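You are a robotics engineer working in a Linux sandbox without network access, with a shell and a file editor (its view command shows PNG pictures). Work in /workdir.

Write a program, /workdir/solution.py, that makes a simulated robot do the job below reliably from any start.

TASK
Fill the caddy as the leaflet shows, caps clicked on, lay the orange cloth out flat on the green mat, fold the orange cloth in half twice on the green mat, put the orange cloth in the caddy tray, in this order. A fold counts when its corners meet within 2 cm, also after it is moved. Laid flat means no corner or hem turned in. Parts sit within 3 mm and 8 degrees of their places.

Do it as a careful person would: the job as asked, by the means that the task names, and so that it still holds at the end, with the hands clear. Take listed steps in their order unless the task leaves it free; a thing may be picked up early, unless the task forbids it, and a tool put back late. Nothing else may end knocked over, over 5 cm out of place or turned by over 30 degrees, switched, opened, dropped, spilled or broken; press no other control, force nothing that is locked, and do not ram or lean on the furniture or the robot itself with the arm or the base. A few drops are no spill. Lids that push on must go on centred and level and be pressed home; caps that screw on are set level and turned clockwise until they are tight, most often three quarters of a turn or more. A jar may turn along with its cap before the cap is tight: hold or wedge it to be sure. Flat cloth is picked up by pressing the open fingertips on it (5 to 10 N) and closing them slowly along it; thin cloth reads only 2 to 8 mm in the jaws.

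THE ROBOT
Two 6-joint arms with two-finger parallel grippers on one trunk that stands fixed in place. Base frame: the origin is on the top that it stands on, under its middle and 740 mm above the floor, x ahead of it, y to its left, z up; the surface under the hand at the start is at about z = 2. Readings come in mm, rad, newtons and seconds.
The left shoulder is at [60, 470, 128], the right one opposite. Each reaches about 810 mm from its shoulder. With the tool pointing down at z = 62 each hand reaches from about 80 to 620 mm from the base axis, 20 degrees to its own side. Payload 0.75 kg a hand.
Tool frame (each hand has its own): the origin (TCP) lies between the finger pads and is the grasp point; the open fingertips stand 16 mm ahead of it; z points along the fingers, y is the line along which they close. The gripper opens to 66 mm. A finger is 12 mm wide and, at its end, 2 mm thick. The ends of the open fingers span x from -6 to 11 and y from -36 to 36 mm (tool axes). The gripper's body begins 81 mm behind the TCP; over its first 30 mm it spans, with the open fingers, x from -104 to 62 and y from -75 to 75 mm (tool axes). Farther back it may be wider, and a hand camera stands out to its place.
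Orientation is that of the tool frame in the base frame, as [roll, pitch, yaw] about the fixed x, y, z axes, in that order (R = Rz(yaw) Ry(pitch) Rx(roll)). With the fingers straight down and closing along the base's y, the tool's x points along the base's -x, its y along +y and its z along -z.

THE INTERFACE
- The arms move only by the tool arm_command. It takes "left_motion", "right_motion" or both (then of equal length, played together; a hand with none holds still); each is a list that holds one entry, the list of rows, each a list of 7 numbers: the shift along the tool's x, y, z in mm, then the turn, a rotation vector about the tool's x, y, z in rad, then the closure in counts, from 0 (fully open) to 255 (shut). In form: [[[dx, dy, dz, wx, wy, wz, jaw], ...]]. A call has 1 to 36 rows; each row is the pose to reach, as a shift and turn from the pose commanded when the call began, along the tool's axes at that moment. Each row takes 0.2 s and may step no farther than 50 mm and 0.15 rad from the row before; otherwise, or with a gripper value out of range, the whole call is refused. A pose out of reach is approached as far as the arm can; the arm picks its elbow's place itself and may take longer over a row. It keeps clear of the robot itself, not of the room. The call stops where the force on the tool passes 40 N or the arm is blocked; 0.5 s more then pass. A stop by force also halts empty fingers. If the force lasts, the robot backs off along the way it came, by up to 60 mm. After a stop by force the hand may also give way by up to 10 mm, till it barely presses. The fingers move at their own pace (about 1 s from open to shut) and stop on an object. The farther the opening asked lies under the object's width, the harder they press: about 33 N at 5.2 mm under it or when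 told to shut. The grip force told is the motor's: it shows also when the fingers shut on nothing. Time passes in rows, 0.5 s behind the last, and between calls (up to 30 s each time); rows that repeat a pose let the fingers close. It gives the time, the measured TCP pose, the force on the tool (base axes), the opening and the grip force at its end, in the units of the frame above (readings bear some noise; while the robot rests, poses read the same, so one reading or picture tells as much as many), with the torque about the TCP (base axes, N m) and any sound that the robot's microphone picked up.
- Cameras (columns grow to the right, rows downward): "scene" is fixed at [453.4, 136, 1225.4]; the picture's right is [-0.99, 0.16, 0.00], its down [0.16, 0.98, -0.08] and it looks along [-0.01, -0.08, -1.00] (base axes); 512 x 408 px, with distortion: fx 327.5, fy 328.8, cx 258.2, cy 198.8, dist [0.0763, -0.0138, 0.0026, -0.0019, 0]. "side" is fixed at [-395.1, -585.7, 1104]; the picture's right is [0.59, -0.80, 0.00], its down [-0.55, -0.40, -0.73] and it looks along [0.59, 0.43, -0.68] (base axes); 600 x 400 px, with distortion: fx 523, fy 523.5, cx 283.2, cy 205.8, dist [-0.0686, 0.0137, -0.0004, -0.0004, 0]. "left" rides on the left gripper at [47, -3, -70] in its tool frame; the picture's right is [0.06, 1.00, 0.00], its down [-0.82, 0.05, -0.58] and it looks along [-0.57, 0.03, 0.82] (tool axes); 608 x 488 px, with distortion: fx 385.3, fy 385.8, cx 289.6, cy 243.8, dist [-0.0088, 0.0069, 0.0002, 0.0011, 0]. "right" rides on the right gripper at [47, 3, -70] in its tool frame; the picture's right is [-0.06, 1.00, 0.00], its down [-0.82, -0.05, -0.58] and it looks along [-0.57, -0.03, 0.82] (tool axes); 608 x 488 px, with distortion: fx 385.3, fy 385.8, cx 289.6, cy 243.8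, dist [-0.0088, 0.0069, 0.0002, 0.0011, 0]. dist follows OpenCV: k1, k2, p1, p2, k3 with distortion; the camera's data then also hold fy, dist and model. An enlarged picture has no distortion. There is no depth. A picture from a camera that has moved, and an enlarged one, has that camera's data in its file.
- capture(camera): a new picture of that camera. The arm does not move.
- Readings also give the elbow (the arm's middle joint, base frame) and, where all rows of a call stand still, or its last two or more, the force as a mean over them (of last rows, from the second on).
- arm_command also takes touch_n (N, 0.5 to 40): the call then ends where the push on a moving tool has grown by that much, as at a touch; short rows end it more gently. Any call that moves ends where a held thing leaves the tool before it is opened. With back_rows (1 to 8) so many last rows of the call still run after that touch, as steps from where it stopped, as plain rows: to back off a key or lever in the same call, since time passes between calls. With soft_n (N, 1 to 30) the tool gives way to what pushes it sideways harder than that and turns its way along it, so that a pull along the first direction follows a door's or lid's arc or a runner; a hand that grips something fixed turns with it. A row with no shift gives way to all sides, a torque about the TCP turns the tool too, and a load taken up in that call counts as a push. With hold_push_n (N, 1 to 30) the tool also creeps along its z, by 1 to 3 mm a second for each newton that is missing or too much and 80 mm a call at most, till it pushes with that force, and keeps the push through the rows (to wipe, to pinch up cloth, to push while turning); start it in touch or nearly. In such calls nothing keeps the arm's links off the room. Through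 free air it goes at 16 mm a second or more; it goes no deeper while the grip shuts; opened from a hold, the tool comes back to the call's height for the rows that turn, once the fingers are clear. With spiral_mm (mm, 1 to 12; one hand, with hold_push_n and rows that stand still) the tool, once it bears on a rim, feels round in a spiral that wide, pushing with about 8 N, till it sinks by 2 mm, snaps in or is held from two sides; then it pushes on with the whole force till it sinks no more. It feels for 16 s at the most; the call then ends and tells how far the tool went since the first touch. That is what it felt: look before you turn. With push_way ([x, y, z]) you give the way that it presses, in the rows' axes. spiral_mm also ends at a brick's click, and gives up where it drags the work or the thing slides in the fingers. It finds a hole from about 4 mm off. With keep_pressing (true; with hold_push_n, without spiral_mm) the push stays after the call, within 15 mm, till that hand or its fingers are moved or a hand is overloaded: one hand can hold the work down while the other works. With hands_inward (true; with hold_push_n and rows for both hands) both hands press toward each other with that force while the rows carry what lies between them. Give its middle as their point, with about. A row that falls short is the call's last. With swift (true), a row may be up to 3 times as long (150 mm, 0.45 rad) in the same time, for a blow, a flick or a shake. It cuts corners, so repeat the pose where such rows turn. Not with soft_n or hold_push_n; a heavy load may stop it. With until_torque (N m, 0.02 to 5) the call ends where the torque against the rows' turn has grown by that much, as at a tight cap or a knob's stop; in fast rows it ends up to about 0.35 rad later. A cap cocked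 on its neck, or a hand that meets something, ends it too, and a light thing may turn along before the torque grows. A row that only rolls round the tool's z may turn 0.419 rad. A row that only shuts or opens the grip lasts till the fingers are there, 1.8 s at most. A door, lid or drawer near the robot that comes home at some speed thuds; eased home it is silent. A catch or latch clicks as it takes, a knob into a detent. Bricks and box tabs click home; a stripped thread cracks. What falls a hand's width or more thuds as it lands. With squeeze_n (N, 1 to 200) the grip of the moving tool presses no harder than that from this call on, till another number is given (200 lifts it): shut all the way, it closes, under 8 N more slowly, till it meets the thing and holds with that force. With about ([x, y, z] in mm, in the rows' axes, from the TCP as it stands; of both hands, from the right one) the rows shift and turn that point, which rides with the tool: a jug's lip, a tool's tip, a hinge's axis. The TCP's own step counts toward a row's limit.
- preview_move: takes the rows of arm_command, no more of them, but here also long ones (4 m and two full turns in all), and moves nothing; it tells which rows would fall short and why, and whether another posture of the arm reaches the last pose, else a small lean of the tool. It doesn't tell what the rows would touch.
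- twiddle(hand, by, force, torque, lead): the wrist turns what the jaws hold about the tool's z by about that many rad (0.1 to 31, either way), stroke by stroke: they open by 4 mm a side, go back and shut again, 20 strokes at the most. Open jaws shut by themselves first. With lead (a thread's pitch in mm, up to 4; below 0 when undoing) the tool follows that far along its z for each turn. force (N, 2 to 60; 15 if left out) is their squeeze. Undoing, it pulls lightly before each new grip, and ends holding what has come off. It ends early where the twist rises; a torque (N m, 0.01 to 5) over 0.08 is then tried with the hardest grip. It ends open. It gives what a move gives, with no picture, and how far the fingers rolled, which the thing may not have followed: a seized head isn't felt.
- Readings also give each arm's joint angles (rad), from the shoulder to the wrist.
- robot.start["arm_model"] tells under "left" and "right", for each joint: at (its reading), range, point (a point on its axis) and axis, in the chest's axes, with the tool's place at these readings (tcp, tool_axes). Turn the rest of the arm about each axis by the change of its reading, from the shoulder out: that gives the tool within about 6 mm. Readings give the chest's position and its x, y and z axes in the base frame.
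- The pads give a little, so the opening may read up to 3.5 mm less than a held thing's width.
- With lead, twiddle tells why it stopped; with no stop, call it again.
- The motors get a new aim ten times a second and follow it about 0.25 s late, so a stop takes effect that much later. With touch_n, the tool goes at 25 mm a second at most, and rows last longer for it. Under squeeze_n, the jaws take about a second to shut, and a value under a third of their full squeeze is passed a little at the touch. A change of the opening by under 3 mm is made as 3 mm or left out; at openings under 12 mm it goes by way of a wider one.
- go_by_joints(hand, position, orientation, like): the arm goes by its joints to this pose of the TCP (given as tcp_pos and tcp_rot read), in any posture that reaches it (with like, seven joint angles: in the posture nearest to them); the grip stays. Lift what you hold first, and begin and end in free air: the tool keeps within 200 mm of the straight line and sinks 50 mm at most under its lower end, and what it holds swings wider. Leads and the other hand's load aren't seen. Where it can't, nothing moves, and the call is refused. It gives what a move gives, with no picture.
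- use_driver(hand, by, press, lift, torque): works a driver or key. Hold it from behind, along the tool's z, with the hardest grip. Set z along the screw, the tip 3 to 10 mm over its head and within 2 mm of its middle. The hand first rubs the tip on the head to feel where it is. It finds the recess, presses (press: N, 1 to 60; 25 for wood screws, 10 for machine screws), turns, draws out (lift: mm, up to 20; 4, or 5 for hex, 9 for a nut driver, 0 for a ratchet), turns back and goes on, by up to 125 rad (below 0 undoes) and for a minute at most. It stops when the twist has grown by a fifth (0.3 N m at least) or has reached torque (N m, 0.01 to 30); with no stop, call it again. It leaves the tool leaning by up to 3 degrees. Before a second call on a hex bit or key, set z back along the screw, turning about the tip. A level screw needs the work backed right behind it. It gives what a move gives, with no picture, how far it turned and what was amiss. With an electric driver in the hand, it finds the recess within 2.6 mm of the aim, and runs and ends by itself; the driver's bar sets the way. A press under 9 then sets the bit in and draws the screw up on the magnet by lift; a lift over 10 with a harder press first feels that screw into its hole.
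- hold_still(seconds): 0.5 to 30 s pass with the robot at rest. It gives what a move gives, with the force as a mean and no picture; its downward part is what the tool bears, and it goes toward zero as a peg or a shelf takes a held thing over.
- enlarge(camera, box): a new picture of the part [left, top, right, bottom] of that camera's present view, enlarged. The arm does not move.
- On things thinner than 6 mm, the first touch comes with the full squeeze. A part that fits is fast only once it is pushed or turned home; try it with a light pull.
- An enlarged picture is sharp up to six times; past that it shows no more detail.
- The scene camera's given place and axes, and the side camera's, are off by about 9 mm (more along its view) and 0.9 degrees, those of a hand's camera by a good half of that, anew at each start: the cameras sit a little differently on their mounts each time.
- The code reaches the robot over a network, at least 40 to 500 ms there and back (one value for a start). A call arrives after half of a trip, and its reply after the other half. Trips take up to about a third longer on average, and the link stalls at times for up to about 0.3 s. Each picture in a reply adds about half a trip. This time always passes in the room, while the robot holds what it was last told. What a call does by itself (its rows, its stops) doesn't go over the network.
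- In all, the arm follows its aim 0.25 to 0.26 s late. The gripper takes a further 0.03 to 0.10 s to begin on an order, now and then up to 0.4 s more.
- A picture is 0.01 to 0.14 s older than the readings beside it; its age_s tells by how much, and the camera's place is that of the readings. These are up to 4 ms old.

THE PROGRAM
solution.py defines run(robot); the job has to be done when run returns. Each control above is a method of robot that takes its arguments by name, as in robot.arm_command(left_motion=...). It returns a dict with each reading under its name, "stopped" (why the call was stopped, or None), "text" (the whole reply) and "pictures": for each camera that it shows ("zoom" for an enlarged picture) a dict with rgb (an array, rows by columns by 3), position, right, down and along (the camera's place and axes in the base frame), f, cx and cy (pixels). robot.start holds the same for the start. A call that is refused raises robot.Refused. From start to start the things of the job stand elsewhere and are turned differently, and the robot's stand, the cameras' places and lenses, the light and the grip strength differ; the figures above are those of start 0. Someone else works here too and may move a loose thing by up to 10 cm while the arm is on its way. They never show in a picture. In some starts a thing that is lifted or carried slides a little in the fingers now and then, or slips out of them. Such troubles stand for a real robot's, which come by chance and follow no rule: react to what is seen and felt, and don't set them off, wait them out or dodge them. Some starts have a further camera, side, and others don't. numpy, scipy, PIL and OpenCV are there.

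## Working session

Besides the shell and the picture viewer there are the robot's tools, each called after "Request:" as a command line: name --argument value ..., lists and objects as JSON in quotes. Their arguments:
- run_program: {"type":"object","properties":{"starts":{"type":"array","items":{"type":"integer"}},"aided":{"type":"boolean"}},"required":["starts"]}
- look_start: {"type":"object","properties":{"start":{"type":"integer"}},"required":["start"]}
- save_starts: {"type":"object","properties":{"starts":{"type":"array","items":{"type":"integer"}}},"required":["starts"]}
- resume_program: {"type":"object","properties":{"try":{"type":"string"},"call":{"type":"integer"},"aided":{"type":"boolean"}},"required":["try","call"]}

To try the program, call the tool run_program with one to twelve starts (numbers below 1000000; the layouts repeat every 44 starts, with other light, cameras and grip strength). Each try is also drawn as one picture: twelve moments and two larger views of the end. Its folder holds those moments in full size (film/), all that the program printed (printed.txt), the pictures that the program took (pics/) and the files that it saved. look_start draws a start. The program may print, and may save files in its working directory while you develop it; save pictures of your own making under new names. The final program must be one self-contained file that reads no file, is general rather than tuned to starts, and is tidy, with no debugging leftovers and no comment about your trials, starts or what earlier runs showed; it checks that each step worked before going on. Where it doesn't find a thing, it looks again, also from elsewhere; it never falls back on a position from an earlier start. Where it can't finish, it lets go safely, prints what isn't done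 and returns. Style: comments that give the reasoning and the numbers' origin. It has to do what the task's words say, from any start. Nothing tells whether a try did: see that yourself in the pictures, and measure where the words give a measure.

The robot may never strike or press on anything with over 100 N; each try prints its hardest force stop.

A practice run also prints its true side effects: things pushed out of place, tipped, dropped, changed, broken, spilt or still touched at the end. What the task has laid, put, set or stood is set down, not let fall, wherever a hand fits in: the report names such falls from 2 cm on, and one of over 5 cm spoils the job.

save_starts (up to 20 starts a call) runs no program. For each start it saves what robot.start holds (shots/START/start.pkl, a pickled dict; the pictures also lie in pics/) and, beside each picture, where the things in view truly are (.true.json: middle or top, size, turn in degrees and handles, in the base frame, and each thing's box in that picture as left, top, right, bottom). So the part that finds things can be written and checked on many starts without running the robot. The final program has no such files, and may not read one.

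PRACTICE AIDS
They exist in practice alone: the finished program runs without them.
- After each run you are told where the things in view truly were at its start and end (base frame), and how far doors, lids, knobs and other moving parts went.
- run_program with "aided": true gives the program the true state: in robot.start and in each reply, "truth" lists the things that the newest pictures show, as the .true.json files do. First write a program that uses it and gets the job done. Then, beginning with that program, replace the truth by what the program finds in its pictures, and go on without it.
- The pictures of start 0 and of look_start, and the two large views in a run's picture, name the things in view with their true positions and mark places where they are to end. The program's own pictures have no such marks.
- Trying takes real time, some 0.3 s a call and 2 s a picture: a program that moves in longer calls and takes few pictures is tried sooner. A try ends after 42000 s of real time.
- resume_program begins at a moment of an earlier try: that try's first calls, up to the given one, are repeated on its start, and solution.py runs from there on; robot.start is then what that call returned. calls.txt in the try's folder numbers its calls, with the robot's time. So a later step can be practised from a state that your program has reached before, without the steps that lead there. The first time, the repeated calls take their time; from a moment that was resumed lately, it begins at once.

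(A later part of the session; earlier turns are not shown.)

Request:
run_program --starts '[69,72,73,78,80,82,83,86,90,92,94,98]' --aided true

```text
start 69: the program ran to its end; ended at 916 s after 493 calls; force stops 0; side effects: none; picture: runs/065_start69/film.png
truly, at the start (base frame, mm): screen spray middle [523.0, 353.0, 45.0], turned -1.0 degrees; putty pot middle [592.0, 37.0, 22.0], turned -162.0 degrees; red dust brush middle [584.0, 171.0, 39.0], turned -108.0 degrees; yellow swab tube middle [564.0, 403.0, 35.0], turned 31.0 degrees; teal spray cap middle [631.0, 314.0, 13.0], turned -115.0 degrees; purple pot cap middle [448.0, 496.0, 5.0], turned 135.0 degrees; black tube cap middle [625.0, 169.0, 7.0], turned 135.0 degrees; orange cloth middle [298.0, -379.0, 21.0], its own corners [[268.0, -403.0, 1.0], [341.0, -474.0, 1.0], [279.0, -445.0, 35.0], [330.0, -328.0, 1.0]], 19% lying open; green mat top [374.0, -40.0, 2.0], turned -90.0 degrees; caddy tray top [306.0, 280.0, 4.0], turned -90.0 degrees; yellow mended phone middle [467.0, 755.0, 77.0], turned -90.0 degrees; test charger middle [345.0, 795.0, 19.0], turned -90.0 degrees; green mended phone middle [467.0, 675.0, 77.0], turned -90.0 degrees; blue mended phone middle [467.0, 835.0, 77.0], turned -90.0 degrees; black mended phone middle [467.0, 595.0, 77.0], turned -90.0 degrees; charging lead plug middle [324.0, 602.0, 4.0], turned 0.0 degrees
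truly, at the end (base frame, mm): screen spray middle [523.0, 353.0, 45.0], turned -1.0 degrees; putty pot middle [433.0, 294.0, 26.0], turned -128.0 degrees; red dust brush middle [584.0, 171.0, 39.0], turned -108.0 degrees; yellow swab tube middle [564.0, 403.0, 35.0], turned 31.0 degrees; teal spray cap middle [631.0, 314.0, 13.0], turned -115.0 degrees; purple pot cap middle [448.0, 496.0, 5.0], turned 135.0 degrees; black tube cap middle [625.0, 169.0, 7.0], turned 135.0 degrees; orange cloth middle [337.0, -13.0, 15.0], its own corners [[340.0, 126.0, 3.0], [305.0, -30.0, 3.0], [304.0, -86.0, 3.0], [304.0, -32.0, 3.0]], 32% lying open; green mat top [374.0, -40.0, 2.0], turned -90.0 degrees; caddy tray top [306.0, 281.0, 4.0], turned -90.0 degrees; white charging lead middle [303.0, 494.0, 2.0]; white charging lead middle [225.0, 494.0, 2.0]; white charging lead middle [381.0, 494.0, 2.0]; care caddy middle [337.0, 281.0, 12.0], turned -90.0 degrees; black mended phone middle [467.0, 595.0, 77.0], turned -90.0 degrees; charging lead plug middle [282.0, 602.0, 4.0], turned 0.0 degrees

start 72: the program ran to its end; ended at 627 s after 348 calls; force stops 0; side effects: none; picture: runs/065_start72/film.png
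truly, at the start (base frame, mm): screen spray middle [592.0, 451.0, 45.0], turned -171.0 degrees; putty pot middle [582.0, 339.0, 22.0], turned -104.0 degrees; red dust brush middle [527.0, 243.0, 39.0], turned -56.0 degrees; yellow swab tube middle [538.0, 406.0, 35.0], turned 67.0 degrees; teal spray cap middle [596.0, 281.0, 13.0], turned -96.0 degrees; purple pot cap middle [675.0, 304.0, 5.0], turned -97.0 degrees; black tube cap middle [634.0, 146.0, 7.0], turned 115.0 degrees; orange cloth middle [348.0, -408.0, 23.0], its own corners [[308.0, -441.0, 1.0], [392.0, -497.0, 1.0], [323.0, -478.0, 28.0], [367.0, -361.0, 1.0]], 19% lying open; green mat top [374.0, -40.0, 2.0], turned -90.0 degrees; caddy tray top [306.0, 280.0, 4.0], turned -90.0 degrees; test charger middle [345.0, 795.0, 19.0], turned -90.0 degrees; yellow mended phone middle [467.0, 755.0, 77.0], turned -90.0 degrees; green mended phone middle [467.0, 675.0, 77.0], turned -90.0 degrees; blue mended phone middle [467.0, 835.0, 77.0], turned -90.0 degrees; charging lead plug middle [282.0, 602.0, 4.0], turned 0.0 degrees; charging lead plug middle [324.0, 602.0, 4.0], turned 0.0 degrees
truly, at the end (base frame, mm): screen spray middle [432.0, 348.0, 49.0], turned -79.0 degrees; putty pot middle [582.0, 339.0, 22.0], turned -104.0 degrees; red dust brush middle [527.0, 243.0, 39.0], turned -56.0 degrees; yellow swab tube middle [538.0, 406.0, 35.0], turned 67.0 degrees; teal spray cap middle [596.0, 281.0, 13.0], turned -96.0 degrees; purple pot cap middle [675.0, 304.0, 5.0], turned -97.0 degrees; black tube cap middle [634.0, 146.0, 7.0], turned 115.0 degrees; orange cloth middle [306.0, 284.0, 7.0], its own corners [[259.0, 204.0, 6.0], [260.0, 205.0, 5.0], [259.0, 206.0, 5.0], [254.0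, 217.0, 13.0]], 26% lying open; green mat top [374.0, -40.0, 2.0], turned -90.0 degrees; caddy tray top [306.0, 280.0, 4.0], turned -90.0 degrees; white charging lead middle [303.0, 494.0, 2.0]; care caddy middle [337.0, 280.0, 12.0], turned -90.0 degrees; white charging lead middle [225.0, 494.0, 2.0]; white charging lead middle [381.0, 494.0, 2.0]; black mended phone middle [467.0, 595.0, 77.0], turned -90.0 degrees; charging lead plug middle [282.0, 602.0, 4.0], turned 0.0 degrees

start 73: the program ran to its end; ended at 578 s after 324 calls; force stops 0; side effects: none; picture: runs/065_start73/film.png
truly, at the start (base frame, mm): screen spray middle [554.0, 343.0, 45.0], turned -24.0 degrees; putty pot middle [561.0, 200.0, 22.0], turned 46.0 degrees; red dust brush middle [641.0, 221.0, 39.0], turned -122.0 degrees; yellow swab tube middle [607.0, 331.0, 35.0], turned -126.0 degrees; teal spray cap middle [536.0, 421.0, 13.0], turned 81.0 degrees; purple pot cap middle [691.0, 248.0, 5.0], turned -107.0 degrees; black tube cap middle [680.0, 28.0, 7.0], turned 172.0 degrees; orange cloth middle [306.0, -405.0, 24.0], its own corners [[266.0, -430.0, 1.0], [336.0, -493.0, 1.0], [286.0, -484.0, 23.0], [306.0, -311.0, 5.0]], 18% lying open; green mat top [374.0, -40.0, 2.0], turned -90.0 degrees; caddy tray top [306.0, 280.0, 4.0], turned -90.0 degrees; test charger middle [345.0, 795.0, 19.0], turned -90.0 degrees; yellow mended phone middle [467.0, 755.0, 77.0], turned -90.0 degrees; green mended phone middle [467.0, 675.0, 77.0], turned -90.0 degrees; blue mended phone middle [467.0, 835.0, 77.0], turned -90.0 degrees; charging lead plug middle [282.0, 602.0, 4.0], turned 0.0 degrees; charging lead plug middle [324.0, 602.0, 4.0], turned 0.0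 degrees
truly, at the end (base frame, mm): screen spray middle [554.0, 343.0, 45.0], turned -24.0 degrees; putty pot middle [561.0, 200.0, 22.0], turned 46.0 degrees; red dust brush middle [641.0, 221.0, 39.0], turned -122.0 degrees; yellow swab tube middle [432.0, 208.0, 39.0], turned 105.0 degrees; teal spray cap middle [536.0, 421.0, 13.0], turned 81.0 degrees; purple pot cap middle [691.0, 248.0, 5.0], turned -107.0 degrees; black tube cap middle [680.0, 28.0, 7.0], turned 172.0 degrees; orange cloth middle [334.0, -57.0, 3.0], its own corners [[466.0, -191.0, 3.0], [191.0, -189.0, 2.0], [203.0, 82.0, 6.0], [463.0, 71.0, 10.0]], 96% lying open; green mat top [374.0, -40.0, 2.0], turned -90.0 degrees; caddy tray top [306.0, 280.0, 4.0], turned -90.0 degrees; white charging lead middle [303.0, 494.0, 2.0]; care caddy middle [337.0, 280.0, 12.0], turned -90.0 degrees; white charging lead middle [381.0, 494.0, 2.0]; white charging lead middle [225.0, 494.0, 2.0]; black mended phone middle [467.0, 595.0, 77.0], turned -90.0 degrees; charging lead plug middle [324.0, 602.0, 4.0], turned 0.0 degrees

start 78: the program ran to its end; ended at 495 s after 312 calls; force stops 0; side effects: none; picture: runs/065_start78/film.png
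truly, at the start (base frame, mm): screen spray middle [516.0, 247.0, 45.0], turned 164.0 degrees; putty pot middle [599.0, 368.0, 22.0], turned 61.0 degrees; red dust brush middle [597.0, 257.0, 39.0], turned -111.0 degrees; yellow swab tube middle [571.0, 456.0, 35.0], turned -39.0 degrees; teal spray cap middle [679.0, 276.0, 13.0], turned -154.0 degrees; purple pot cap middle [614.0, 80.0, 5.0], turned -174.0 degrees; black tube cap middle [553.0, 195.0, 7.0], turned -132.0 degrees; orange cloth middle [303.0, -402.0, 19.0], its own corners [[277.0, -434.0, 2.0], [369.0, -488.0, 1.0], [308.0, -476.0, 41.0], [288.0, -297.0, 42.0]], 22% lying open; green mat top [374.0, -40.0, 2.0], turned -90.0 degrees; caddy tray top [306.0, 280.0, 4.0], turned -90.0 degrees; test charger middle [345.0, 795.0, 19.0], turned -90.0 degrees; yellow mended phone middle [467.0, 755.0, 77.0], turned -90.0 degrees; green mended phone middle [467.0, 675.0, 77.0], turned -90.0 degrees; blue mended phone middle [467.0, 835.0, 77.0], turned -90.0 degrees; charging lead plug middle [282.0, 602.0, 4.0], turned 0.0 degrees; charging lead plug middle [324.0, 602.0, 4.0], turned 0.0 degrees
truly, at the end (base frame, mm): screen spray middle [517.0, 243.0, 45.0], turned 163.0 degrees; putty pot middle [599.0, 368.0, 22.0], turned 61.0 degrees; red dust brush middle [433.0, 246.0, 43.0], turned 40.0 degrees; yellow swab tube middle [571.0, 456.0, 35.0], turned -39.0 degrees; teal spray cap middle [679.0, 276.0, 13.0], turned -154.0 degrees; purple pot cap middle [614.0, 80.0, 5.0], turned -174.0 degrees; black tube cap middle [553.0, 195.0, 7.0], turned -132.0 degrees; orange cloth middle [312.0, 282.0, 7.0], its own corners [[266.0, 202.0, 6.0], [269.0, 202.0, 6.0], [268.0, 203.0, 5.0], [263.0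, 203.0, 10.0]], 26% lying open; green mat top [374.0, -40.0, 2.0], turned -90.0 degrees; caddy tray top [306.0, 280.0, 4.0], turned -90.0 degrees; white charging lead middle [303.0, 494.0, 2.0]; white charging lead middle [225.0, 494.0, 2.0]; care caddy middle [337.0, 280.0, 12.0], turned -90.0 degrees; white charging lead middle [381.0, 494.0, 2.0]; black mended phone middle [467.0, 595.0, 77.0], turned -90.0 degrees; charging lead plug middle [282.0, 602.0, 4.0], turned 0.0 degrees

start 80: the program ran to its end; ended at 506 s after 334 calls; force stops 0; side effects: none; picture: runs/065_start80/film.png
truly, at the start (base frame, mm): screen spray middle [618.0, 163.0, 45.0], turned 4.0 degrees; putty pot middle [688.0, 89.0, 22.0], turned -76.0 degrees; red dust brush middle [696.0, 205.0, 39.0], turned -80.0 degrees; yellow swab tube middle [584.0, 273.0, 35.0], turned -140.0 degrees; teal spray cap middle [546.0, 398.0, 13.0], turned -64.0 degrees; purple pot cap middle [620.0, 96.0, 5.0], turned 30.0 degrees; black tube cap middle [515.0, 211.0, 7.0], turned 61.0 degrees; orange cloth middle [389.0, -370.0, 25.0], its own corners [[353.0, -386.0, 1.0], [432.0, -460.0, 1.0], [373.0, -448.0, 21.0], [403.0, -303.0, 1.0]], 18% lying open; green mat top [374.0, -40.0, 2.0], turned -90.0 degrees; caddy tray top [306.0, 280.0, 4.0], turned -90.0 degrees; test charger middle [345.0, 795.0, 19.0], turned -90.0 degrees; yellow mended phone middle [467.0, 755.0, 77.0], turned -90.0 degrees; green mended phone middle [467.0, 675.0, 77.0], turned -90.0 degrees; blue mended phone middle [467.0, 835.0, 77.0], turned -90.0 degrees; black mended phone middle [467.0, 595.0, 77.0], turned -90.0 degrees; charging lead plug middle [324.0, 602.0, 4.0], turned 0.0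 degrees
truly, at the end (base frame, mm): screen spray middle [618.0, 163.0, 45.0], turned 4.0 degrees; putty pot middle [688.0, 89.0, 22.0], turned -76.0 degrees; red dust brush middle [696.0, 205.0, 39.0], turned -80.0 degrees; yellow swab tube middle [584.0, 273.0, 35.0], turned -140.0 degrees; teal spray cap middle [546.0, 398.0, 13.0], turned -64.0 degrees; purple pot cap middle [620.0, 96.0, 5.0], turned 30.0 degrees; black tube cap middle [515.0, 211.0, 7.0], turned 61.0 degrees; orange cloth middle [301.0, 280.0, 9.0], its own corners [[258.0, 196.0, 12.0], [261.0, 201.0, 10.0], [259.0, 199.0, 5.0], [247.0, 221.0, 21.0]], 26% lying open; green mat top [374.0, -40.0, 2.0], turned -90.0 degrees; caddy tray top [306.0, 280.0, 4.0], turned -90.0 degrees; white charging lead middle [303.0, 494.0, 2.0]; white charging lead middle [225.0, 494.0, 2.0]; care caddy middle [337.0, 280.0, 12.0], turned -90.0 degrees; white charging lead middle [381.0, 494.0, 2.0]; black mended phone middle [467.0, 595.0, 77.0], turned -90.0 degrees; charging lead plug middle [282.0, 602.0, 4.0], turned 0.0 degrees

start 82: the program ran to its end; ended at 578 s after 416 calls; force stops 0; side effects: none; picture: runs/065_start82/film.png
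truly, at the start (base frame, mm): screen spray middle [619.0, 83.0, 45.0], turned -108.0 degrees; putty pot middle [523.0, 134.0, 22.0], turned 31.0 degrees; red dust brush middle [509.0, 207.0, 39.0], turned -100.0 degrees; yellow swab tube middle [463.0, 348.0, 35.0], turned 18.0 degrees; teal spray cap middle [685.0, 154.0, 13.0], turned -50.0 degrees; purple pot cap middle [696.0, 227.0, 5.0], turned -83.0 degrees; black tube cap middle [686.0, 109.0, 7.0], turned 69.0 degrees; orange cloth middle [315.0, -457.0, 21.0], its own corners [[272.0, -486.0, 1.0], [320.0, -557.0, 1.0], [276.0, -512.0, 46.0], [390.0, -376.0, 4.0]], 20% lying open; green mat top [374.0, -140.0, 2.0], turned -90.0 degrees; caddy tray top [306.0, 180.0, 4.0], turned -90.0 degrees; yellow mended phone middle [467.0, 655.0, 77.0], turned -90.0 degrees; blue mended phone middle [467.0, 735.0, 77.0], turned -90.0 degrees; test charger middle [345.0, 695.0, 19.0], turned -90.0 degrees; green mended phone middle [467.0, 575.0, 77.0], turned -90.0 degrees; white mended phone middle [467.0, 815.0, 77.0], turned -90.0 degrees; black mended phone middle [467.0, 495.0, 77.0], turned -90.0 degrees
truly, at the end (base frame, mm): screen spray middle [433.0, 248.0, 49.0], turned -79.0 degrees; putty pot middle [523.0, 134.0, 22.0], turned 31.0 degrees; red dust brush middle [509.0, 207.0, 39.0], turned -100.0 degrees; yellow swab tube middle [463.0, 348.0, 35.0], turned 18.0 degrees; teal spray cap middle [685.0, 154.0, 13.0], turned -50.0 degrees; purple pot cap middle [696.0, 227.0, 5.0], turned -83.0 degrees; black tube cap middle [686.0, 109.0, 7.0], turned 69.0 degrees; orange cloth middle [268.0, -133.0, 6.0], its own corners [[423.0, -247.0, 3.0], [166.0, -233.0, 1.0], [169.0, 28.0, 7.0], [250.0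, -180.0, 6.0]], 62% lying open; green mat top [374.0, -140.0, 2.0], turned -90.0 degrees; caddy tray top [306.0, 181.0, 4.0], turned -90.0 degrees; white charging lead middle [303.0, 394.0, 2.0]; black mended phone middle [467.0, 495.0, 77.0], turned -90.0 degrees; white charging lead middle [225.0, 394.0, 2.0]; white charging lead middle [381.0, 394.0, 2.0]; charging lead plug middle [282.0, 502.0, 4.0], turned 0.0 degrees; charging lead plug middle [402.0, 502.0, 4.0], turned 0.0 degrees

start 83: the program ran to its end; ended at 494 s after 347 calls; force stops 0; side effects: none; picture: runs/065_start83/film.png
truly, at the start (base frame, mm): screen spray middle [449.0, 507.0, 45.0], turned 101.0 degrees; putty pot middle [683.0, 270.0, 22.0], turned 80.0 degrees; red dust brush middle [716.0, 157.0, 39.0], turned -71.0 degrees; yellow swab tube middle [636.0, 91.0, 35.0], turned 23.0 degrees; teal spray cap middle [595.0, 37.0, 13.0], turned 22.0 degrees; purple pot cap middle [561.0, 217.0, 5.0], turned -75.0 degrees; black tube cap middle [543.0, 271.0, 7.0], turned -128.0 degrees; orange cloth middle [379.0, -393.0, 22.0], its own corners [[354.0, -424.0, 1.0], [416.0, -491.0, 1.0], [365.0, -475.0, 19.0], [411.0, -295.0, 16.0]], 20% lying open; green mat top [374.0, -40.0, 2.0], turned -90.0 degrees; caddy tray top [306.0, 280.0, 4.0], turned -90.0 degrees; care caddy middle [337.0, 280.0, 12.0], turned -90.0 degrees; caddy leaflet middle [646.0, -285.0, 133.0], turned -90.0 degrees; white charging lead middle [303.0, 494.0, 2.0]; white charging lead middle [225.0, 494.0, 2.0]; white charging lead middle [381.0, 494.0, 2.0]
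truly, at the end (base frame, mm): screen spray middle [449.0, 507.0, 45.0], turned 101.0 degrees; putty pot middle [433.0, 293.0, 26.0], turned 72.0 degrees; red dust brush middle [716.0, 157.0, 39.0], turned -71.0 degrees; yellow swab tube middle [636.0, 91.0, 35.0], turned 23.0 degrees; teal spray cap middle [595.0, 37.0, 13.0], turned 22.0 degrees; purple pot cap middle [561.0, 217.0, 5.0], turned -75.0 degrees; black tube cap middle [543.0, 271.0, 7.0], turned -128.0 degrees; orange cloth middle [312.0, 287.0, 8.0], its own corners [[274.0, 205.0, 9.0], [270.0, 204.0, 6.0], [270.0, 205.0, 5.0], [275.0, 214.0, 23.0]], 26% lying open; green mat top [374.0, -40.0, 2.0], turned -90.0 degrees; caddy tray top [306.0, 280.0, 4.0], turned -90.0 degrees; white charging lead middle [303.0, 494.0, 2.0]; white charging lead middle [225.0, 494.0, 2.0]; care caddy middle [337.0, 280.0, 12.0], turned -90.0 degrees; white charging lead middle [381.0, 494.0, 2.0]; black mended phone middle [467.0, 595.0, 77.0], turned -90.0 degrees; charging lead plug middle [282.0, 602.0, 4.0], turned 0.0 degrees

start 86: the program ran to its end; ended at 635 s after 372 calls; force stops 0; side effects: none; picture: runs/065_start86/film.png
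truly, at the start (base frame, mm): screen spray middle [508.0, 270.0, 45.0], turned 163.0 degrees; putty pot middle [622.0, 175.0, 22.0], turned -168.0 degrees; red dust brush middle [541.0, 373.0, 39.0], turned -89.0 degrees; yellow swab tube middle [598.0, 416.0, 35.0], turned 0.0 degrees; teal spray cap middle [525.0, 460.0, 13.0], turned 139.0 degrees; purple pot cap middle [570.0, 252.0, 5.0], turned -17.0 degrees; black tube cap middle [580.0, 11.0, 7.0], turned -85.0 degrees; orange cloth middle [365.0, -398.0, 19.0], its own corners [[336.0, -412.0, 1.0], [406.0, -488.0, 14.0], [360.0, -467.0, 23.0], [380.0, -311.0, 7.0]], 23% lying open; green mat top [374.0, -40.0, 2.0], turned -90.0 degrees; caddy tray top [306.0, 280.0, 4.0], turned -90.0 degrees; test charger middle [345.0, 795.0, 19.0], turned -90.0 degrees; yellow mended phone middle [467.0, 755.0, 77.0], turned -90.0 degrees; green mended phone middle [467.0, 675.0, 77.0], turned -90.0 degrees; blue mended phone middle [467.0, 835.0, 77.0], turned -90.0 degrees; charging lead plug middle [282.0, 602.0, 4.0], turned 0.0 degrees; charging lead plug middle [324.0, 602.0, 4.0], turned 0.0 degrees
truly, at the end (base frame, mm): screen spray middle [714.0, 492.0, 15.0], turned -159.0 degrees; putty pot middle [622.0, 175.0, 22.0], turned -168.0 degrees; red dust brush middle [541.0, 373.0, 39.0], turned -89.0 degrees; yellow swab tube middle [597.0, 417.0, 35.0], turned 1.0 degrees; teal spray cap middle [525.0, 460.0, 13.0], turned 139.0 degrees; purple pot cap middle [570.0, 252.0, 5.0], turned -17.0 degrees; black tube cap middle [580.0, 11.0, 7.0], turned -85.0 degrees; orange cloth middle [308.0, 282.0, 7.0], its own corners [[264.0, 204.0, 6.0], [266.0, 204.0, 5.0], [255.0, 209.0, 7.0], [261.0, 202.0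, 7.0]], 27% lying open; green mat top [374.0, -40.0, 2.0], turned -90.0 degrees; caddy tray top [305.0, 281.0, 4.0], turned -90.0 degrees; white charging lead middle [303.0, 494.0, 2.0]; white charging lead middle [225.0, 494.0, 2.0]; care caddy middle [336.0, 281.0, 12.0], turned -90.0 degrees; white charging lead middle [381.0, 494.0, 2.0]; black mended phone middle [467.0, 595.0, 77.0], turned -90.0 degrees; charging lead plug middle [282.0, 602.0, 4.0], turned 0.0 degrees

start 90: the program ran to its end; ended at 609 s after 321 calls; force stops 0; side effects: none; picture: runs/065_start90/film.png
truly, at the start (base frame, mm): screen spray middle [657.0, 305.0, 45.0], turned -129.0 degrees; putty pot middle [499.0, 484.0, 22.0], turned -152.0 degrees; red dust brush middle [663.0, 216.0, 39.0], turned -74.0 degrees; yellow swab tube middle [504.0, 309.0, 35.0], turned -109.0 degrees; teal spray cap middle [672.0, 74.0, 13.0], turned -77.0 degrees; purple pot cap middle [609.0, 366.0, 5.0], turned -14.0 degrees; black tube cap middle [547.0, 377.0, 7.0], turned -16.0 degrees; orange cloth middle [294.0, -376.0, 21.0], its own corners [[261.0, -414.0, 1.0], [332.0, -472.0, 1.0], [273.0, -442.0, 45.0], [328.0, -278.0, 1.0]], 22% lying open; green mat top [374.0, -40.0, 2.0], turned -90.0 degrees; caddy tray top [306.0, 280.0, 4.0], turned -90.0 degrees; test charger middle [345.0, 795.0, 19.0], turned -90.0 degrees; yellow mended phone middle [467.0, 755.0, 77.0], turned -90.0 degrees; green mended phone middle [467.0, 675.0, 77.0], turned -90.0 degrees; blue mended phone middle [467.0, 835.0, 77.0], turned -90.0 degrees; charging lead plug middle [282.0, 602.0, 4.0], turned 0.0 degrees; charging lead plug middle [324.0, 602.0, 4.0], turned 0.0 degrees
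truly, at the end (base frame, mm): screen spray middle [657.0, 305.0, 45.0], turned -129.0 degrees; putty pot middle [499.0, 484.0, 22.0], turned -152.0 degrees; red dust brush middle [663.0, 216.0, 39.0], turned -74.0 degrees; yellow swab tube middle [645.0, 283.0, 9.0], turned -133.0 degrees; teal spray cap middle [672.0, 74.0, 13.0], turned -77.0 degrees; purple pot cap middle [609.0, 366.0, 5.0], turned -14.0 degrees; black tube cap middle [547.0, 377.0, 7.0], turned -16.0 degrees; orange cloth middle [432.0, -98.0, 7.0], its own corners [[503.0, -167.0, 4.0], [483.0, -159.0, 4.0], [481.0, -157.0, 3.0], [503.0, -170.0, 8.0]], 27% lying open; green mat top [374.0, -40.0, 2.0], turned -90.0 degrees; caddy tray top [306.0, 280.0, 4.0], turned -90.0 degrees; white charging lead middle [303.0, 494.0, 2.0]; care caddy middle [337.0, 280.0, 12.0], turned -90.0 degrees; white charging lead middle [381.0, 494.0, 2.0]; white charging lead middle [225.0, 494.0, 2.0]; black mended phone middle [467.0, 595.0, 77.0], turned -90.0 degrees; charging lead plug middle [324.0, 602.0, 4.0], turned 0.0 degrees

start 92: the program ran to its end; ended at 733 s after 487 calls; force stops 0; side effects: none; picture: runs/065_start92/film.png
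truly, at the start (base frame, mm): screen spray middle [591.0, 236.0, 45.0], turned 179.0 degrees; putty pot middle [669.0, 275.0, 22.0], turned -3.0 degrees; red dust brush middle [560.0, 317.0, 39.0], turned -81.0 degrees; yellow swab tube middle [461.0, 411.0, 35.0], turned 150.0 degrees; teal spray cap middle [656.0, -18.0, 13.0], turned -50.0 degrees; purple pot cap middle [680.0, 442.0, 5.0], turned -62.0 degrees; black tube cap middle [689.0, 157.0, 7.0], turned 75.0 degrees; orange cloth middle [283.0, -396.0, 15.0], its own corners [[262.0, -416.0, 1.0], [351.0, -465.0, 1.0], [293.0, -464.0, 33.0], [276.0, -298.0, 1.0]], 21% lying open; green mat top [374.0, -40.0, 2.0], turned -90.0 degrees; caddy tray top [306.0, 280.0, 4.0], turned -90.0 degrees; yellow mended phone middle [467.0, 755.0, 77.0], turned -90.0 degrees; test charger middle [345.0, 795.0, 19.0], turned -90.0 degrees; green mended phone middle [467.0, 675.0, 77.0], turned -90.0 degrees; blue mended phone middle [467.0, 835.0, 77.0], turned -90.0 degrees; charging lead plug middle [324.0, 602.0, 4.0], turned 0.0 degrees; black mended phone middle [467.0, 595.0, 77.0], turned -90.0 degrees
truly, at the end (base frame, mm): screen spray middle [591.0, 236.0, 45.0], turned 179.0 degrees; putty pot middle [669.0, 275.0, 22.0], turned -3.0 degrees; red dust brush middle [432.0, 247.0, 43.0], turned -177.0 degrees; yellow swab tube middle [461.0, 411.0, 35.0], turned 150.0 degrees; teal spray cap middle [656.0, -18.0, 13.0], turned -50.0 degrees; purple pot cap middle [680.0, 442.0, 5.0], turned -62.0 degrees; black tube cap middle [689.0, 157.0, 7.0], turned 75.0 degrees; orange cloth middle [296.0, 285.0, 8.0], its own corners [[238.0, 209.0, 10.0], [244.0, 209.0, 6.0], [244.0, 210.0, 5.0], [232.0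, 228.0, 16.0]], 26% lying open; green mat top [374.0, -40.0, 2.0], turned -90.0 degrees; caddy tray top [306.0, 281.0, 4.0], turned -90.0 degrees; white charging lead middle [303.0, 494.0, 2.0]; white charging lead middle [225.0, 494.0, 2.0]; care caddy middle [337.0, 281.0, 12.0], turned -90.0 degrees; white charging lead middle [381.0, 494.0, 2.0]; black mended phone middle [467.0, 595.0, 77.0], turned -90.0 degrees; charging lead plug middle [282.0, 602.0, 4.0], turned 0.0 degrees

start 94: the program ran to its end; ended at 458 s after 309 calls; force stops 0; side effects: none; picture: runs/065_start94/film.png
truly, at the start (base frame, mm): screen spray middle [626.0, 193.0, 45.0], turned -104.0 degrees; putty pot middle [661.0, 334.0, 22.0], turned -86.0 degrees; red dust brush middle [544.0, 225.0, 39.0], turned -94.0 degrees; yellow swab tube middle [550.0, 188.0, 35.0], turned 174.0 degrees; teal spray cap middle [594.0, 269.0, 13.0], turned -147.0 degrees; purple pot cap middle [574.0, 327.0, 5.0], turned -177.0 degrees; black tube cap middle [533.0, 275.0, 7.0], turned -116.0 degrees; orange cloth middle [353.0, -388.0, 20.0], its own corners [[334.0, -410.0, 1.0], [408.0, -463.0, 11.0], [359.0, -458.0, 15.0], [361.0, -321.0, 19.0]], 19% lying open; green mat top [374.0, -40.0, 2.0], turned -90.0 degrees; caddy tray top [306.0, 280.0, 4.0], turned -90.0 degrees; test charger middle [345.0, 795.0, 19.0], turned -90.0 degrees; yellow mended phone middle [467.0, 755.0, 77.0], turned -90.0 degrees; green mended phone middle [467.0, 675.0, 77.0], turned -90.0 degrees; blue mended phone middle [467.0, 835.0, 77.0], turned -90.0 degrees; charging lead plug middle [324.0, 602.0, 4.0], turned 0.0 degrees; black mended phone middle [467.0, 595.0, 77.0], turned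 -90.0 degrees
truly, at the end (base frame, mm): screen spray middle [626.0, 193.0, 45.0], turned -104.0 degrees; putty pot middle [661.0, 334.0, 22.0], turned -86.0 degrees; red dust brush middle [605.0, 178.0, 7.0], turned -146.0 degrees; yellow swab tube middle [550.0, 188.0, 35.0], turned 174.0 degrees; teal spray cap middle [594.0, 269.0, 13.0], turned -147.0 degrees; purple pot cap middle [574.0, 327.0, 5.0], turned -177.0 degrees; black tube cap middle [533.0, 275.0, 7.0], turned -116.0 degrees; orange cloth middle [303.0, 283.0, 7.0], its own corners [[255.0, 201.0, 7.0], [266.0, 212.0, 19.0], [256.0, 202.0, 5.0], [258.0, 201.0, 6.0]], 26% lying open; green mat top [374.0, -40.0, 2.0], turned -90.0 degrees; caddy tray top [306.0, 280.0, 4.0], turned -90.0 degrees; white charging lead middle [303.0, 494.0, 2.0]; white charging lead middle [225.0, 494.0, 2.0]; white charging lead middle [381.0, 494.0, 2.0]; care caddy middle [337.0, 280.0, 12.0], turned -90.0 degrees; black mended phone middle [467.0, 595.0, 77.0], turned -90.0 degrees; charging lead plug middle [282.0, 602.0, 4.0], turned 0.0 degrees

start 98: the program ran to its end; ended at 664 s after 389 calls; force stops 0; side effects: none; picture: runs/065_start98/film.png
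truly, at the start (base frame, mm): screen spray middle [661.0, 254.0, 45.0], turned -46.0 degrees; putty pot middle [625.0, -15.0, 22.0], turned 48.0 degrees; red dust brush middle [581.0, 103.0, 39.0], turned -122.0 degrees; yellow swab tube middle [577.0, 416.0, 35.0], turned 78.0 degrees; teal spray cap middle [543.0, 273.0, 13.0], turned -173.0 degrees; purple pot cap middle [538.0, 167.0, 5.0], turned 30.0 degrees; black tube cap middle [475.0, 414.0, 7.0], turned -12.0 degrees; orange cloth middle [324.0, -454.0, 23.0], its own corners [[290.0, -455.0, 1.0], [329.0, -543.0, 1.0], [270.0, -472.0, 40.0], [378.0, -354.0, 2.0]], 19% lying open; green mat top [374.0, -90.0, 2.0], turned -90.0 degrees; caddy tray top [306.0, 230.0, 4.0], turned -90.0 degrees; test charger middle [345.0, 745.0, 19.0], turned -90.0 degrees; yellow mended phone middle [467.0, 705.0, 77.0], turned -90.0 degrees; blue mended phone middle [467.0, 785.0, 77.0], turned -90.0 degrees; green mended phone middle [467.0, 625.0, 77.0], turned -90.0 degrees; white mended phone middle [467.0, 865.0, 77.0], turned -90.0 degrees; charging lead plug middle [324.0, 552.0, 4.0], turned 0.0 degrees
truly, at the end (base frame, mm): screen spray middle [433.0, 298.0, 49.0], turned -51.0 degrees; putty pot middle [625.0, -15.0, 22.0], turned 48.0 degrees; red dust brush middle [581.0, 103.0, 39.0], turned -122.0 degrees; yellow swab tube middle [577.0, 416.0, 35.0], turned 78.0 degrees; teal spray cap middle [543.0, 273.0, 13.0], turned -173.0 degrees; purple pot cap middle [538.0, 167.0, 5.0], turned 30.0 degrees; black tube cap middle [475.0, 414.0, 7.0], turned -12.0 degrees; orange cloth middle [354.0, -54.0, 4.0], its own corners [[219.0, -182.0, 5.0], [494.0, -177.0, 5.0], [490.0, 71.0, 3.0], [217.0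, 73.0, 5.0]], 90% lying open; green mat top [374.0, -90.0, 2.0], turned -90.0 degrees; caddy tray top [306.0, 230.0, 4.0], turned -90.0 degrees; white charging lead middle [303.0, 444.0, 2.0]; white charging lead middle [225.0, 444.0, 2.0]; white charging lead middle [381.0, 444.0, 2.0]; black mended phone middle [467.0, 545.0, 77.0], turned -90.0 degrees; charging lead plug middle [282.0, 552.0, 4.0], turned 0.0 degrees; charging lead plug middle [324.0, 552.0, 4.0], turned 0.0 degrees
```

```bash
cd /workdir; python3 f3.py 065 2>&1 | head -30 | cut -c1-200; for s in 69 72 73 78 80 82 83 86 90 92 94 98; do echo "== $s"; grep -E "DROPPED|STOWED|PICK|setback .*(spray|pot|tube|brush)|Trouble|found None|^DONE|NOTDONE" runs/065_start$s/out.txt | cut -c1-190 | head -16; done
```

```text
065:69  F1 far  1  -3 near  3   0 M  24[  3  -2  4|  6 -17  3|  1 -14 22] T  21[  1   1  6|  3 -11  5| -3 -10 23]
065:72  F1 far -2   3 near  3  -1 M  11[  1   2  4|  7  -3  3| -2  -7  8] T  16[  1   1  5|  2   0  6|-10  -7 13]
065:78  F1 far  0  -1 near  4   1 M  13[  1  -2  4|  6  -8  3|  3 -12  7] T   7[  1   1  6|  1  -2  6|  1  -5 10]
065:80  F1 far -8   7 near -3  -2 M  21[ -2   2  7|  7  -3  8| -8  -6 22] T  29[ -2   2 10|  3  -0 12|-19 -15 21]
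065:83  F1 far  0  -5 near  3   0 M  22[  2  -3  4|  6  -8  4| -3 -11 22] T  21[  1   0  6| -1   4  9|-10   3 23]
065:86  F1 far -2  -6 near -2   0 M  17[ -1  -5  4| 10 -10  3|  2 -17  3] T  12[  0  -2  6|  3  -4  7| -3 -12  7]
065:90  F1 far  1  -2 near  1  -2 M  26[  2  -2  4| 22 -10  4| 22 -13  8]
065:92  F1 far -2  -1 near  2  -4 M  16[  1  -2  4|  5 -13  4| -1 -13 13] T  25[  1   0  6|  2  -6 10|-15 -15 16]
065:94  F1 far -1  -2 near -1  -1 M  18[  1  -1  4|  7 -13  3|  0  -7 18] T  20[  1   2  6|  1  -1  7|-12   8 19]
== 69
#39 t=71.2 found None [('spr', 0.8), ('put', 1.7), ('swa', 1.1), ('tea', 0.8), ('pur', 1.8), ('bla', 1.6), ('bru', 1.1)]
#39 T=71.2 PICK PUTTY POT [594.8  30.   -0. ] lean 0.60 head -0.69 gap 23.7
DROPPED putty pot {'name': 'putty pot', 'centre': [579.0, 88.0, 19.0], 'size': [38.0, 38.0, 43.0], 'yaw': -44.0, 'tilt': 90, 'foot_top_z': [-6.0, 44.0]}
#64 t=114.3 found None [('spr', 0.6), ('put', 29.1), ('swa', 1.0), ('tea', 1.1), ('pur', 1.7), ('bla', 1.0), ('bru', 1.1)]
#64 T=114.3 PICK PUTTY POT [566.3  67.6  19.4] lean 0.45 head -0.82 gap 10.9
#82 T=157.7 PICK PUTTY POT [454.9 122.6  21.4] lean 0.62 head 0.44 gap 34.8
#103 T=194.7 PICK PUTTY POT [436.9 115.2   2. ] lean 0.00 head -0.76 gap 37.4
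STOWED putty pot {'name': 'putty pot', 'centre': [433.0, 294.0, 26.0], 'size': [38.0, 38.0, 43.0], 'yaw': -127.0, 'tilt': 0, 'foot_top_z': [4.0, 47.0]} w=682
    if tag.startswith(('trail','pair','smooth')) and not DEV.get('dry') and time.time()-self.rig.robot.t0>DEV.get('cap',1e9): raise Trouble('dev cap')
<run_path>.Trouble: dev cap
NOTDONE 1
== 72
#39 t=67.7 found None [('spr', 1.2), ('put', 1.7), ('swa', 0.5), ('tea', 0.6), ('pur', 0.7), ('bla', 1.2), ('bru', 0.8)]
#39 T=67.7 PICK SPRAY [592.6 452.2  -0. ] lean 0.00 head -0.03 gap 20.2
DROPPED spray {'name': 'screen spray', 'centre': [582.0, 420.0, 15.0], 'size': [30.0, 30.0, 90.0], 'yaw': 169.0, 'tilt': 90, 'foot_top_z': [-3.0, 34.0]}
#56 t=97.4 found None [('spr', 63.6), ('put', 1.6), ('swa', 0.3), ('tea', 0.6), ('pur', 0.8), ('bla', 1.2), ('bru', 0.8)]
#56 T=97.4 PICK SPRAY [589.5 464.2  15.4] lean 0.30 head -1.77 gap 9.8
#72 T=139.2 PICK SPRAY [472.2 139.2  17.4] lean 0.62 head 0.45 gap 30.9
#89 T=170.8 PICK SPRAY [434.  120.9   2. ] lean 0.00 head -0.75 gap 44.8
STOWED spray {'name': 'screen spray', 'centre': [432.0, 348.0, 49.0], 'size': [30.0, 30.0, 90.0], 'yaw': -79.0, 'tilt': 0, 'foot_top_z': [4.0, 94.0]} w=690
DONE
== 73
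#39 t=66.0 found None [('spr', 0.8), ('put', 1.1), ('swa', 1.3), ('tea', 0.9), ('pur', 0.1), ('bla', 0.6), ('bru', 1.6)]
#39 T=66.0 PICK SWAB TUBE [602.3 335.3  -0. ] lean 0.10 head -0.64 gap 11.5
DROPPED swab tube {'name': 'yellow swab tube', 'centre': [670.0, 409.0, 9.0], 'size': [18.0, 18.0, 70.0], 'yaw': 130.0, 'tilt': 90, 'foot_top_z': [-2.0, 21.0]}
#59 t=97.7 found None [('spr', 0.8), ('put', 1.3), ('swa', 48.8), ('tea', 0.8), ('pur', 0.3), ('bla', 0.9), ('bru', 1.8)]
#59 T=97.7 PICK SWAB TUBE [638.  391.2   9.2] lean 0.45 head 0.70 gap 8.3
#77 T=143.6 PICK SWAB TUBE [460.7 136.8  11.2] lean 0.62 head 0.45 gap 27.2
#100 T=181.7 PICK SWAB TUBE [430.6 123.7   2. ] lean 0.00 head -0.75 gap 48.9
STOWED swab tube {'name': 'yellow swab tube', 'centre': [432.0, 208.0, 39.0], 'size': [18.0, 18.0, 70.0], 'yaw': 105.0, 'tilt': 0, 'foot_top_z': [4.0, 74.0]} w=657
    if tag.startswith(('trail','pair','smooth')) and not DEV.get('dry') and time.time()-self.rig.robot.t0>DEV.get('cap',1e9): raise Trouble('dev cap')
<run_path>.Trouble: dev cap
NOTDONE 1
== 78
#39 t=55.9 found None [('spr', 0.8), ('put', 1.7), ('swa', 1.5), ('tea', 1.0), ('pur', 0.9), ('bla', 0.9), ('bru', 1.7)]
#39 T=55.9 PICK BRUSH [600.5 253.6  -0. ] lean 0.15 head -0.77 gap 23.2
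DROPPED brush {'name': 'red dust brush', 'centre': [517.0, 276.0, 7.0], 'size': [15.0, 15.0, 78.0], 'yaw': -127.0, 'tilt': 90, 'foot_top_z': [-4.0, 18.0]}
#64 t=88.7 found None [('spr', 0.3), ('put', 1.8), ('swa', 1.6), ('tea', 0.9), ('pur', 0.7), ('bla', 0.9), ('bru', 54.5)]
#64 T=88.7 PICK BRUSH [550.  249.2   7.4] lean 0.62 head -0.67 gap 0.6
#84 T=139.0 PICK BRUSH [437.5 116.5   2. ] lean 0.00 head -0.75 gap 49.0
STOWED brush {'name': 'red dust brush', 'centre': [433.0, 246.0, 43.0], 'size': [15.0, 15.0, 78.0], 'yaw': 40.0, 'tilt': 0, 'foot_top_z': [4.0, 82.0]} w=514
DONE
== 80
#39 t=54.4 found None [('spr', 1.4), ('put', 2.0), ('swa', 1.4), ('tea', 2.1), ('pur', 1.3), ('bla', 1.5), ('bru', 1.0)]
    raise Trouble("the hand cannot get at the " + part.name)
<run_path>.Trouble: the hand cannot get at the putty pot
NOTSTOWED
DONE
== 82
#39 t=51.5 found None [('spr', 1.4), ('put', 1.3), ('swa', 0.7), ('tea', 1.8), ('pur', 1.3), ('bla', 1.1), ('bru', 0.7)]
#39 T=51.5 PICK SPRAY [623.6  82.1  -0. ] lean 0.55 head -0.60 gap 28.1
DROPPED spray {'name': 'screen spray', 'centre': [596.0, 41.0, 15.0], 'size': [30.0, 30.0, 90.0], 'yaw': -145.0, 'tilt': 90, 'foot_top_z': [-5.0, 35.0]}
#62 t=78.5 found None [('spr', 64.1), ('put', 1.3), ('swa', 1.8), ('tea', 1.9), ('pur', 2.5), ('bla', 1.1), ('bru', 1.8)]
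#62 T=78.5 PICK SPRAY [574.4  76.5  15.4] lean 0.54 head -0.42 gap 12.1
#82 T=113.3 PICK SPRAY [432.7  46.7  17.4] lean 0.62 head 0.67 gap 30.9
#105 T=142.0 PICK SPRAY [438.   18.7   2. ] lean 0.15 head -0.87 gap 46.9
STOWED spray {'name': 'screen spray', 'centre': [433.0, 248.0, 49.0], 'size': [30.0, 30.0, 90.0], 'yaw': -79.0, 'tilt': 0, 'foot_top_z': [4.0, 94.0]} w=520
    if tag.startswith(('trail','pair','smooth')) and not DEV.get('dry') and time.time()-self.rig.robot.t0>DEV.get('cap',1e9): raise Trouble('dev cap')
<run_path>.Trouble: dev cap
NOTDONE 1
== 83
#39 t=50.8 found None [('spr', 1.2), ('put', 2.0), ('swa', 1.2), ('tea', 0.6), ('pur', 0.2), ('bla', 0.7), ('bru', 1.1)]
#39 T=50.8 PICK PUTTY POT [686.3 272.   -0. ] lean 0.50 head -0.11 gap 10.2
DROPPED putty pot {'name': 'putty pot', 'centre': [625.0, 286.0, 22.0], 'size': [38.0, 38.0, 43.0], 'yaw': 78.0, 'tilt': 0, 'foot_top_z': [0.0, 43.0]}
#59 t=76.5 found None [('spr', 1.7), ('put', 1.6), ('swa', 1.1), ('tea', 0.7), ('pur', 0.2), ('bla', 0.6), ('bru', 0.9)]
#59 T=76.5 PICK PUTTY POT [627.7 288.   -0. ] lean 0.20 head -0.31 gap 30.1
STOWED putty pot {'name': 'putty pot', 'centre': [433.0, 293.0, 26.0], 'size': [38.0, 38.0, 43.0], 'yaw': 72.0, 'tilt': 0, 'foot_top_z': [4.0, 47.0]} w=332
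DONE
== 86
#39 t=61.5 found None [('spr', 0.4), ('put', 1.5), ('swa', 1.5), ('tea', 1.1), ('pur', 0.6), ('bla', 1.0), ('bru', 1.0)]
#39 T=61.5 PICK SPRAY [515.3 273.3  -0. ] lean 0.00 head -0.41 gap 30.2
DROPPED spray {'name': 'screen spray', 'centre': [714.0, 492.0, 15.0], 'size': [30.0, 30.0, 90.0], 'yaw': -159.0, 'tilt': 90, 'foot_top_z': [-5.0, 35.0]}
#59 t=90.5 found None [('spr', 77.4), ('put', 1.4), ('swa', 1.1), ('tea', 1.0), ('pur', 0.5), ('bla', 1.2), ('bru', 1.1)]
    B.stow(part); print('STOWED',part.name,spy.truth[NAMES[part.name]],'w=%.0f'%(time.time()-spy.t0))
    raise Trouble("the hand cannot get at the " + part.name)
<run_path>.Trouble: the hand cannot get at the spray
NOTSTOWED
DONE
== 90
#39 t=69.6 found None [('spr', 2.1), ('put', 1.9), ('swa', 0.5), ('tea', 0.6), ('pur', 0.2), ('bla', 1.2), ('bru', 1.4)]
#39 T=69.6 PICK SWAB TUBE [499.5 310.4  -0. ] lean 0.00 head -0.35 gap 31.1
DROPPED swab tube {'name': 'yellow swab tube', 'centre': [645.0, 283.0, 9.0], 'size': [18.0, 18.0, 70.0], 'yaw': -133.0, 'tilt': 90, 'foot_top_z': [-3.0, 21.0]}
#58 t=116.2 found None [('spr', 2.0), ('put', 2.0), ('swa', 49.0), ('tea', 0.6), ('pur', 0.5), ('bla', 1.0), ('bru', 1.1)]
    B.stow(part); print('STOWED',part.name,spy.truth[NAMES[part.name]],'w=%.0f'%(time.time()-spy.t0))
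    raise Trouble("the hand cannot get at the " + part.name)
<run_path>.Trouble: the hand cannot get at the swab tube
NOTSTOWED
    if tag.startswith(('trail','pair','smooth')) and not DEV.get('dry') and time.time()-self.rig.robot.t0>DEV.get('cap',1e9): raise Trouble('dev cap')
<run_path>.Trouble: dev cap
NOTDONE 1
== 92
#39 t=55.3 found None [('spr', 1.5), ('put', 2.0), ('swa', 1.3), ('tea', 1.2), ('pur', 0.9), ('bla', 1.0), ('bru', 0.7)]
#39 T=55.3 PICK BRUSH [567.4 317.6  -0. ] lean 0.00 head -0.29 gap 32.0
DROPPED brush {'name': 'red dust brush', 'centre': [606.0, 413.0, 7.0], 'size': [15.0, 15.0, 78.0], 'yaw': -24.0, 'tilt': 90, 'foot_top_z': [-4.0, 18.0]}
#64 t=85.0 found None [('spr', 1.3), ('put', 1.8), ('swa', 1.1), ('tea', 0.9), ('pur', 0.6), ('bla', 1.0), ('bru', 55.7)]
#64 T=85.0 PICK BRUSH [596.5 377.3   7.4] lean 0.00 head 0.00 gap 25.7
#83 T=128.1 PICK BRUSH [475.2 136.5   9.4] lean 0.62 head 0.46 gap 27.2
#100 T=153.8 PICK BRUSH [441.9 121.8   2. ] lean 0.00 head -0.74 gap 47.4
STOWED brush {'name': 'red dust brush', 'centre': [433.0, 246.0, 43.0], 'size': [15.0, 15.0, 78.0], 'yaw': -177.0, 'tilt': 0, 'foot_top_z': [4.0, 82.0]} w=516
DONE
== 94
#39 t=51.9 found None [('spr', 3.5), ('put', 3.8), ('swa', 2.1), ('tea', 2.7), ('pur', 2.3), ('bla', 2.1), ('bru', 2.1)]
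#39 T=51.9 PICK BRUSH [555.3 221.2  -0. ] lean 0.05 head -0.86 gap 10.9
DROPPED brush {'name': 'red dust brush', 'centre': [605.0, 178.0, 7.0], 'size': [15.0, 15.0, 78.0], 'yaw': -146.0, 'tilt': 90, 'foot_top_z': [-3.0, 18.0]}
#59 t=77.5 found None [('spr', 2.8), ('put', 3.2), ('swa', 1.7), ('tea', 2.0), ('pur', 2.3), ('bla', 2.4), ('bru', 55.3)]
    B.stow(part); print('STOWED',part.name,spy.truth[NAMES[part.name]],'w=%.0f'%(time.time()-spy.t0))
    raise Trouble("the hand cannot get at the " + part.name)
<run_path>.Trouble: the hand cannot get at the brush
NOTSTOWED
DONE
== 98
#39 t=61.5 found None [('spr', 1.6), ('put', 2.4), ('swa', 1.1), ('tea', 1.2), ('pur', 0.5), ('bla', 1.1), ('bru', 0.9)]
#39 T=61.5 PICK SPRAY [665.6 255.7  -0. ] lean 0.35 head -0.34 gap 9.6
STOWED spray {'name': 'screen spray', 'centre': [433.0, 298.0, 49.0], 'size': [30.0, 30.0, 90.0], 'yaw': -51.0, 'tilt': 0, 'foot_top_z': [4.0, 94.0]} w=269
    if tag.startswith(('trail','pair','smooth')) and not DEV.get('dry') and time.time()-self.rig.robot.t0>DEV.get('cap',1e9): raise Trouble('dev cap')
<run_path>.Trouble: dev cap
NOTDONE 1
```

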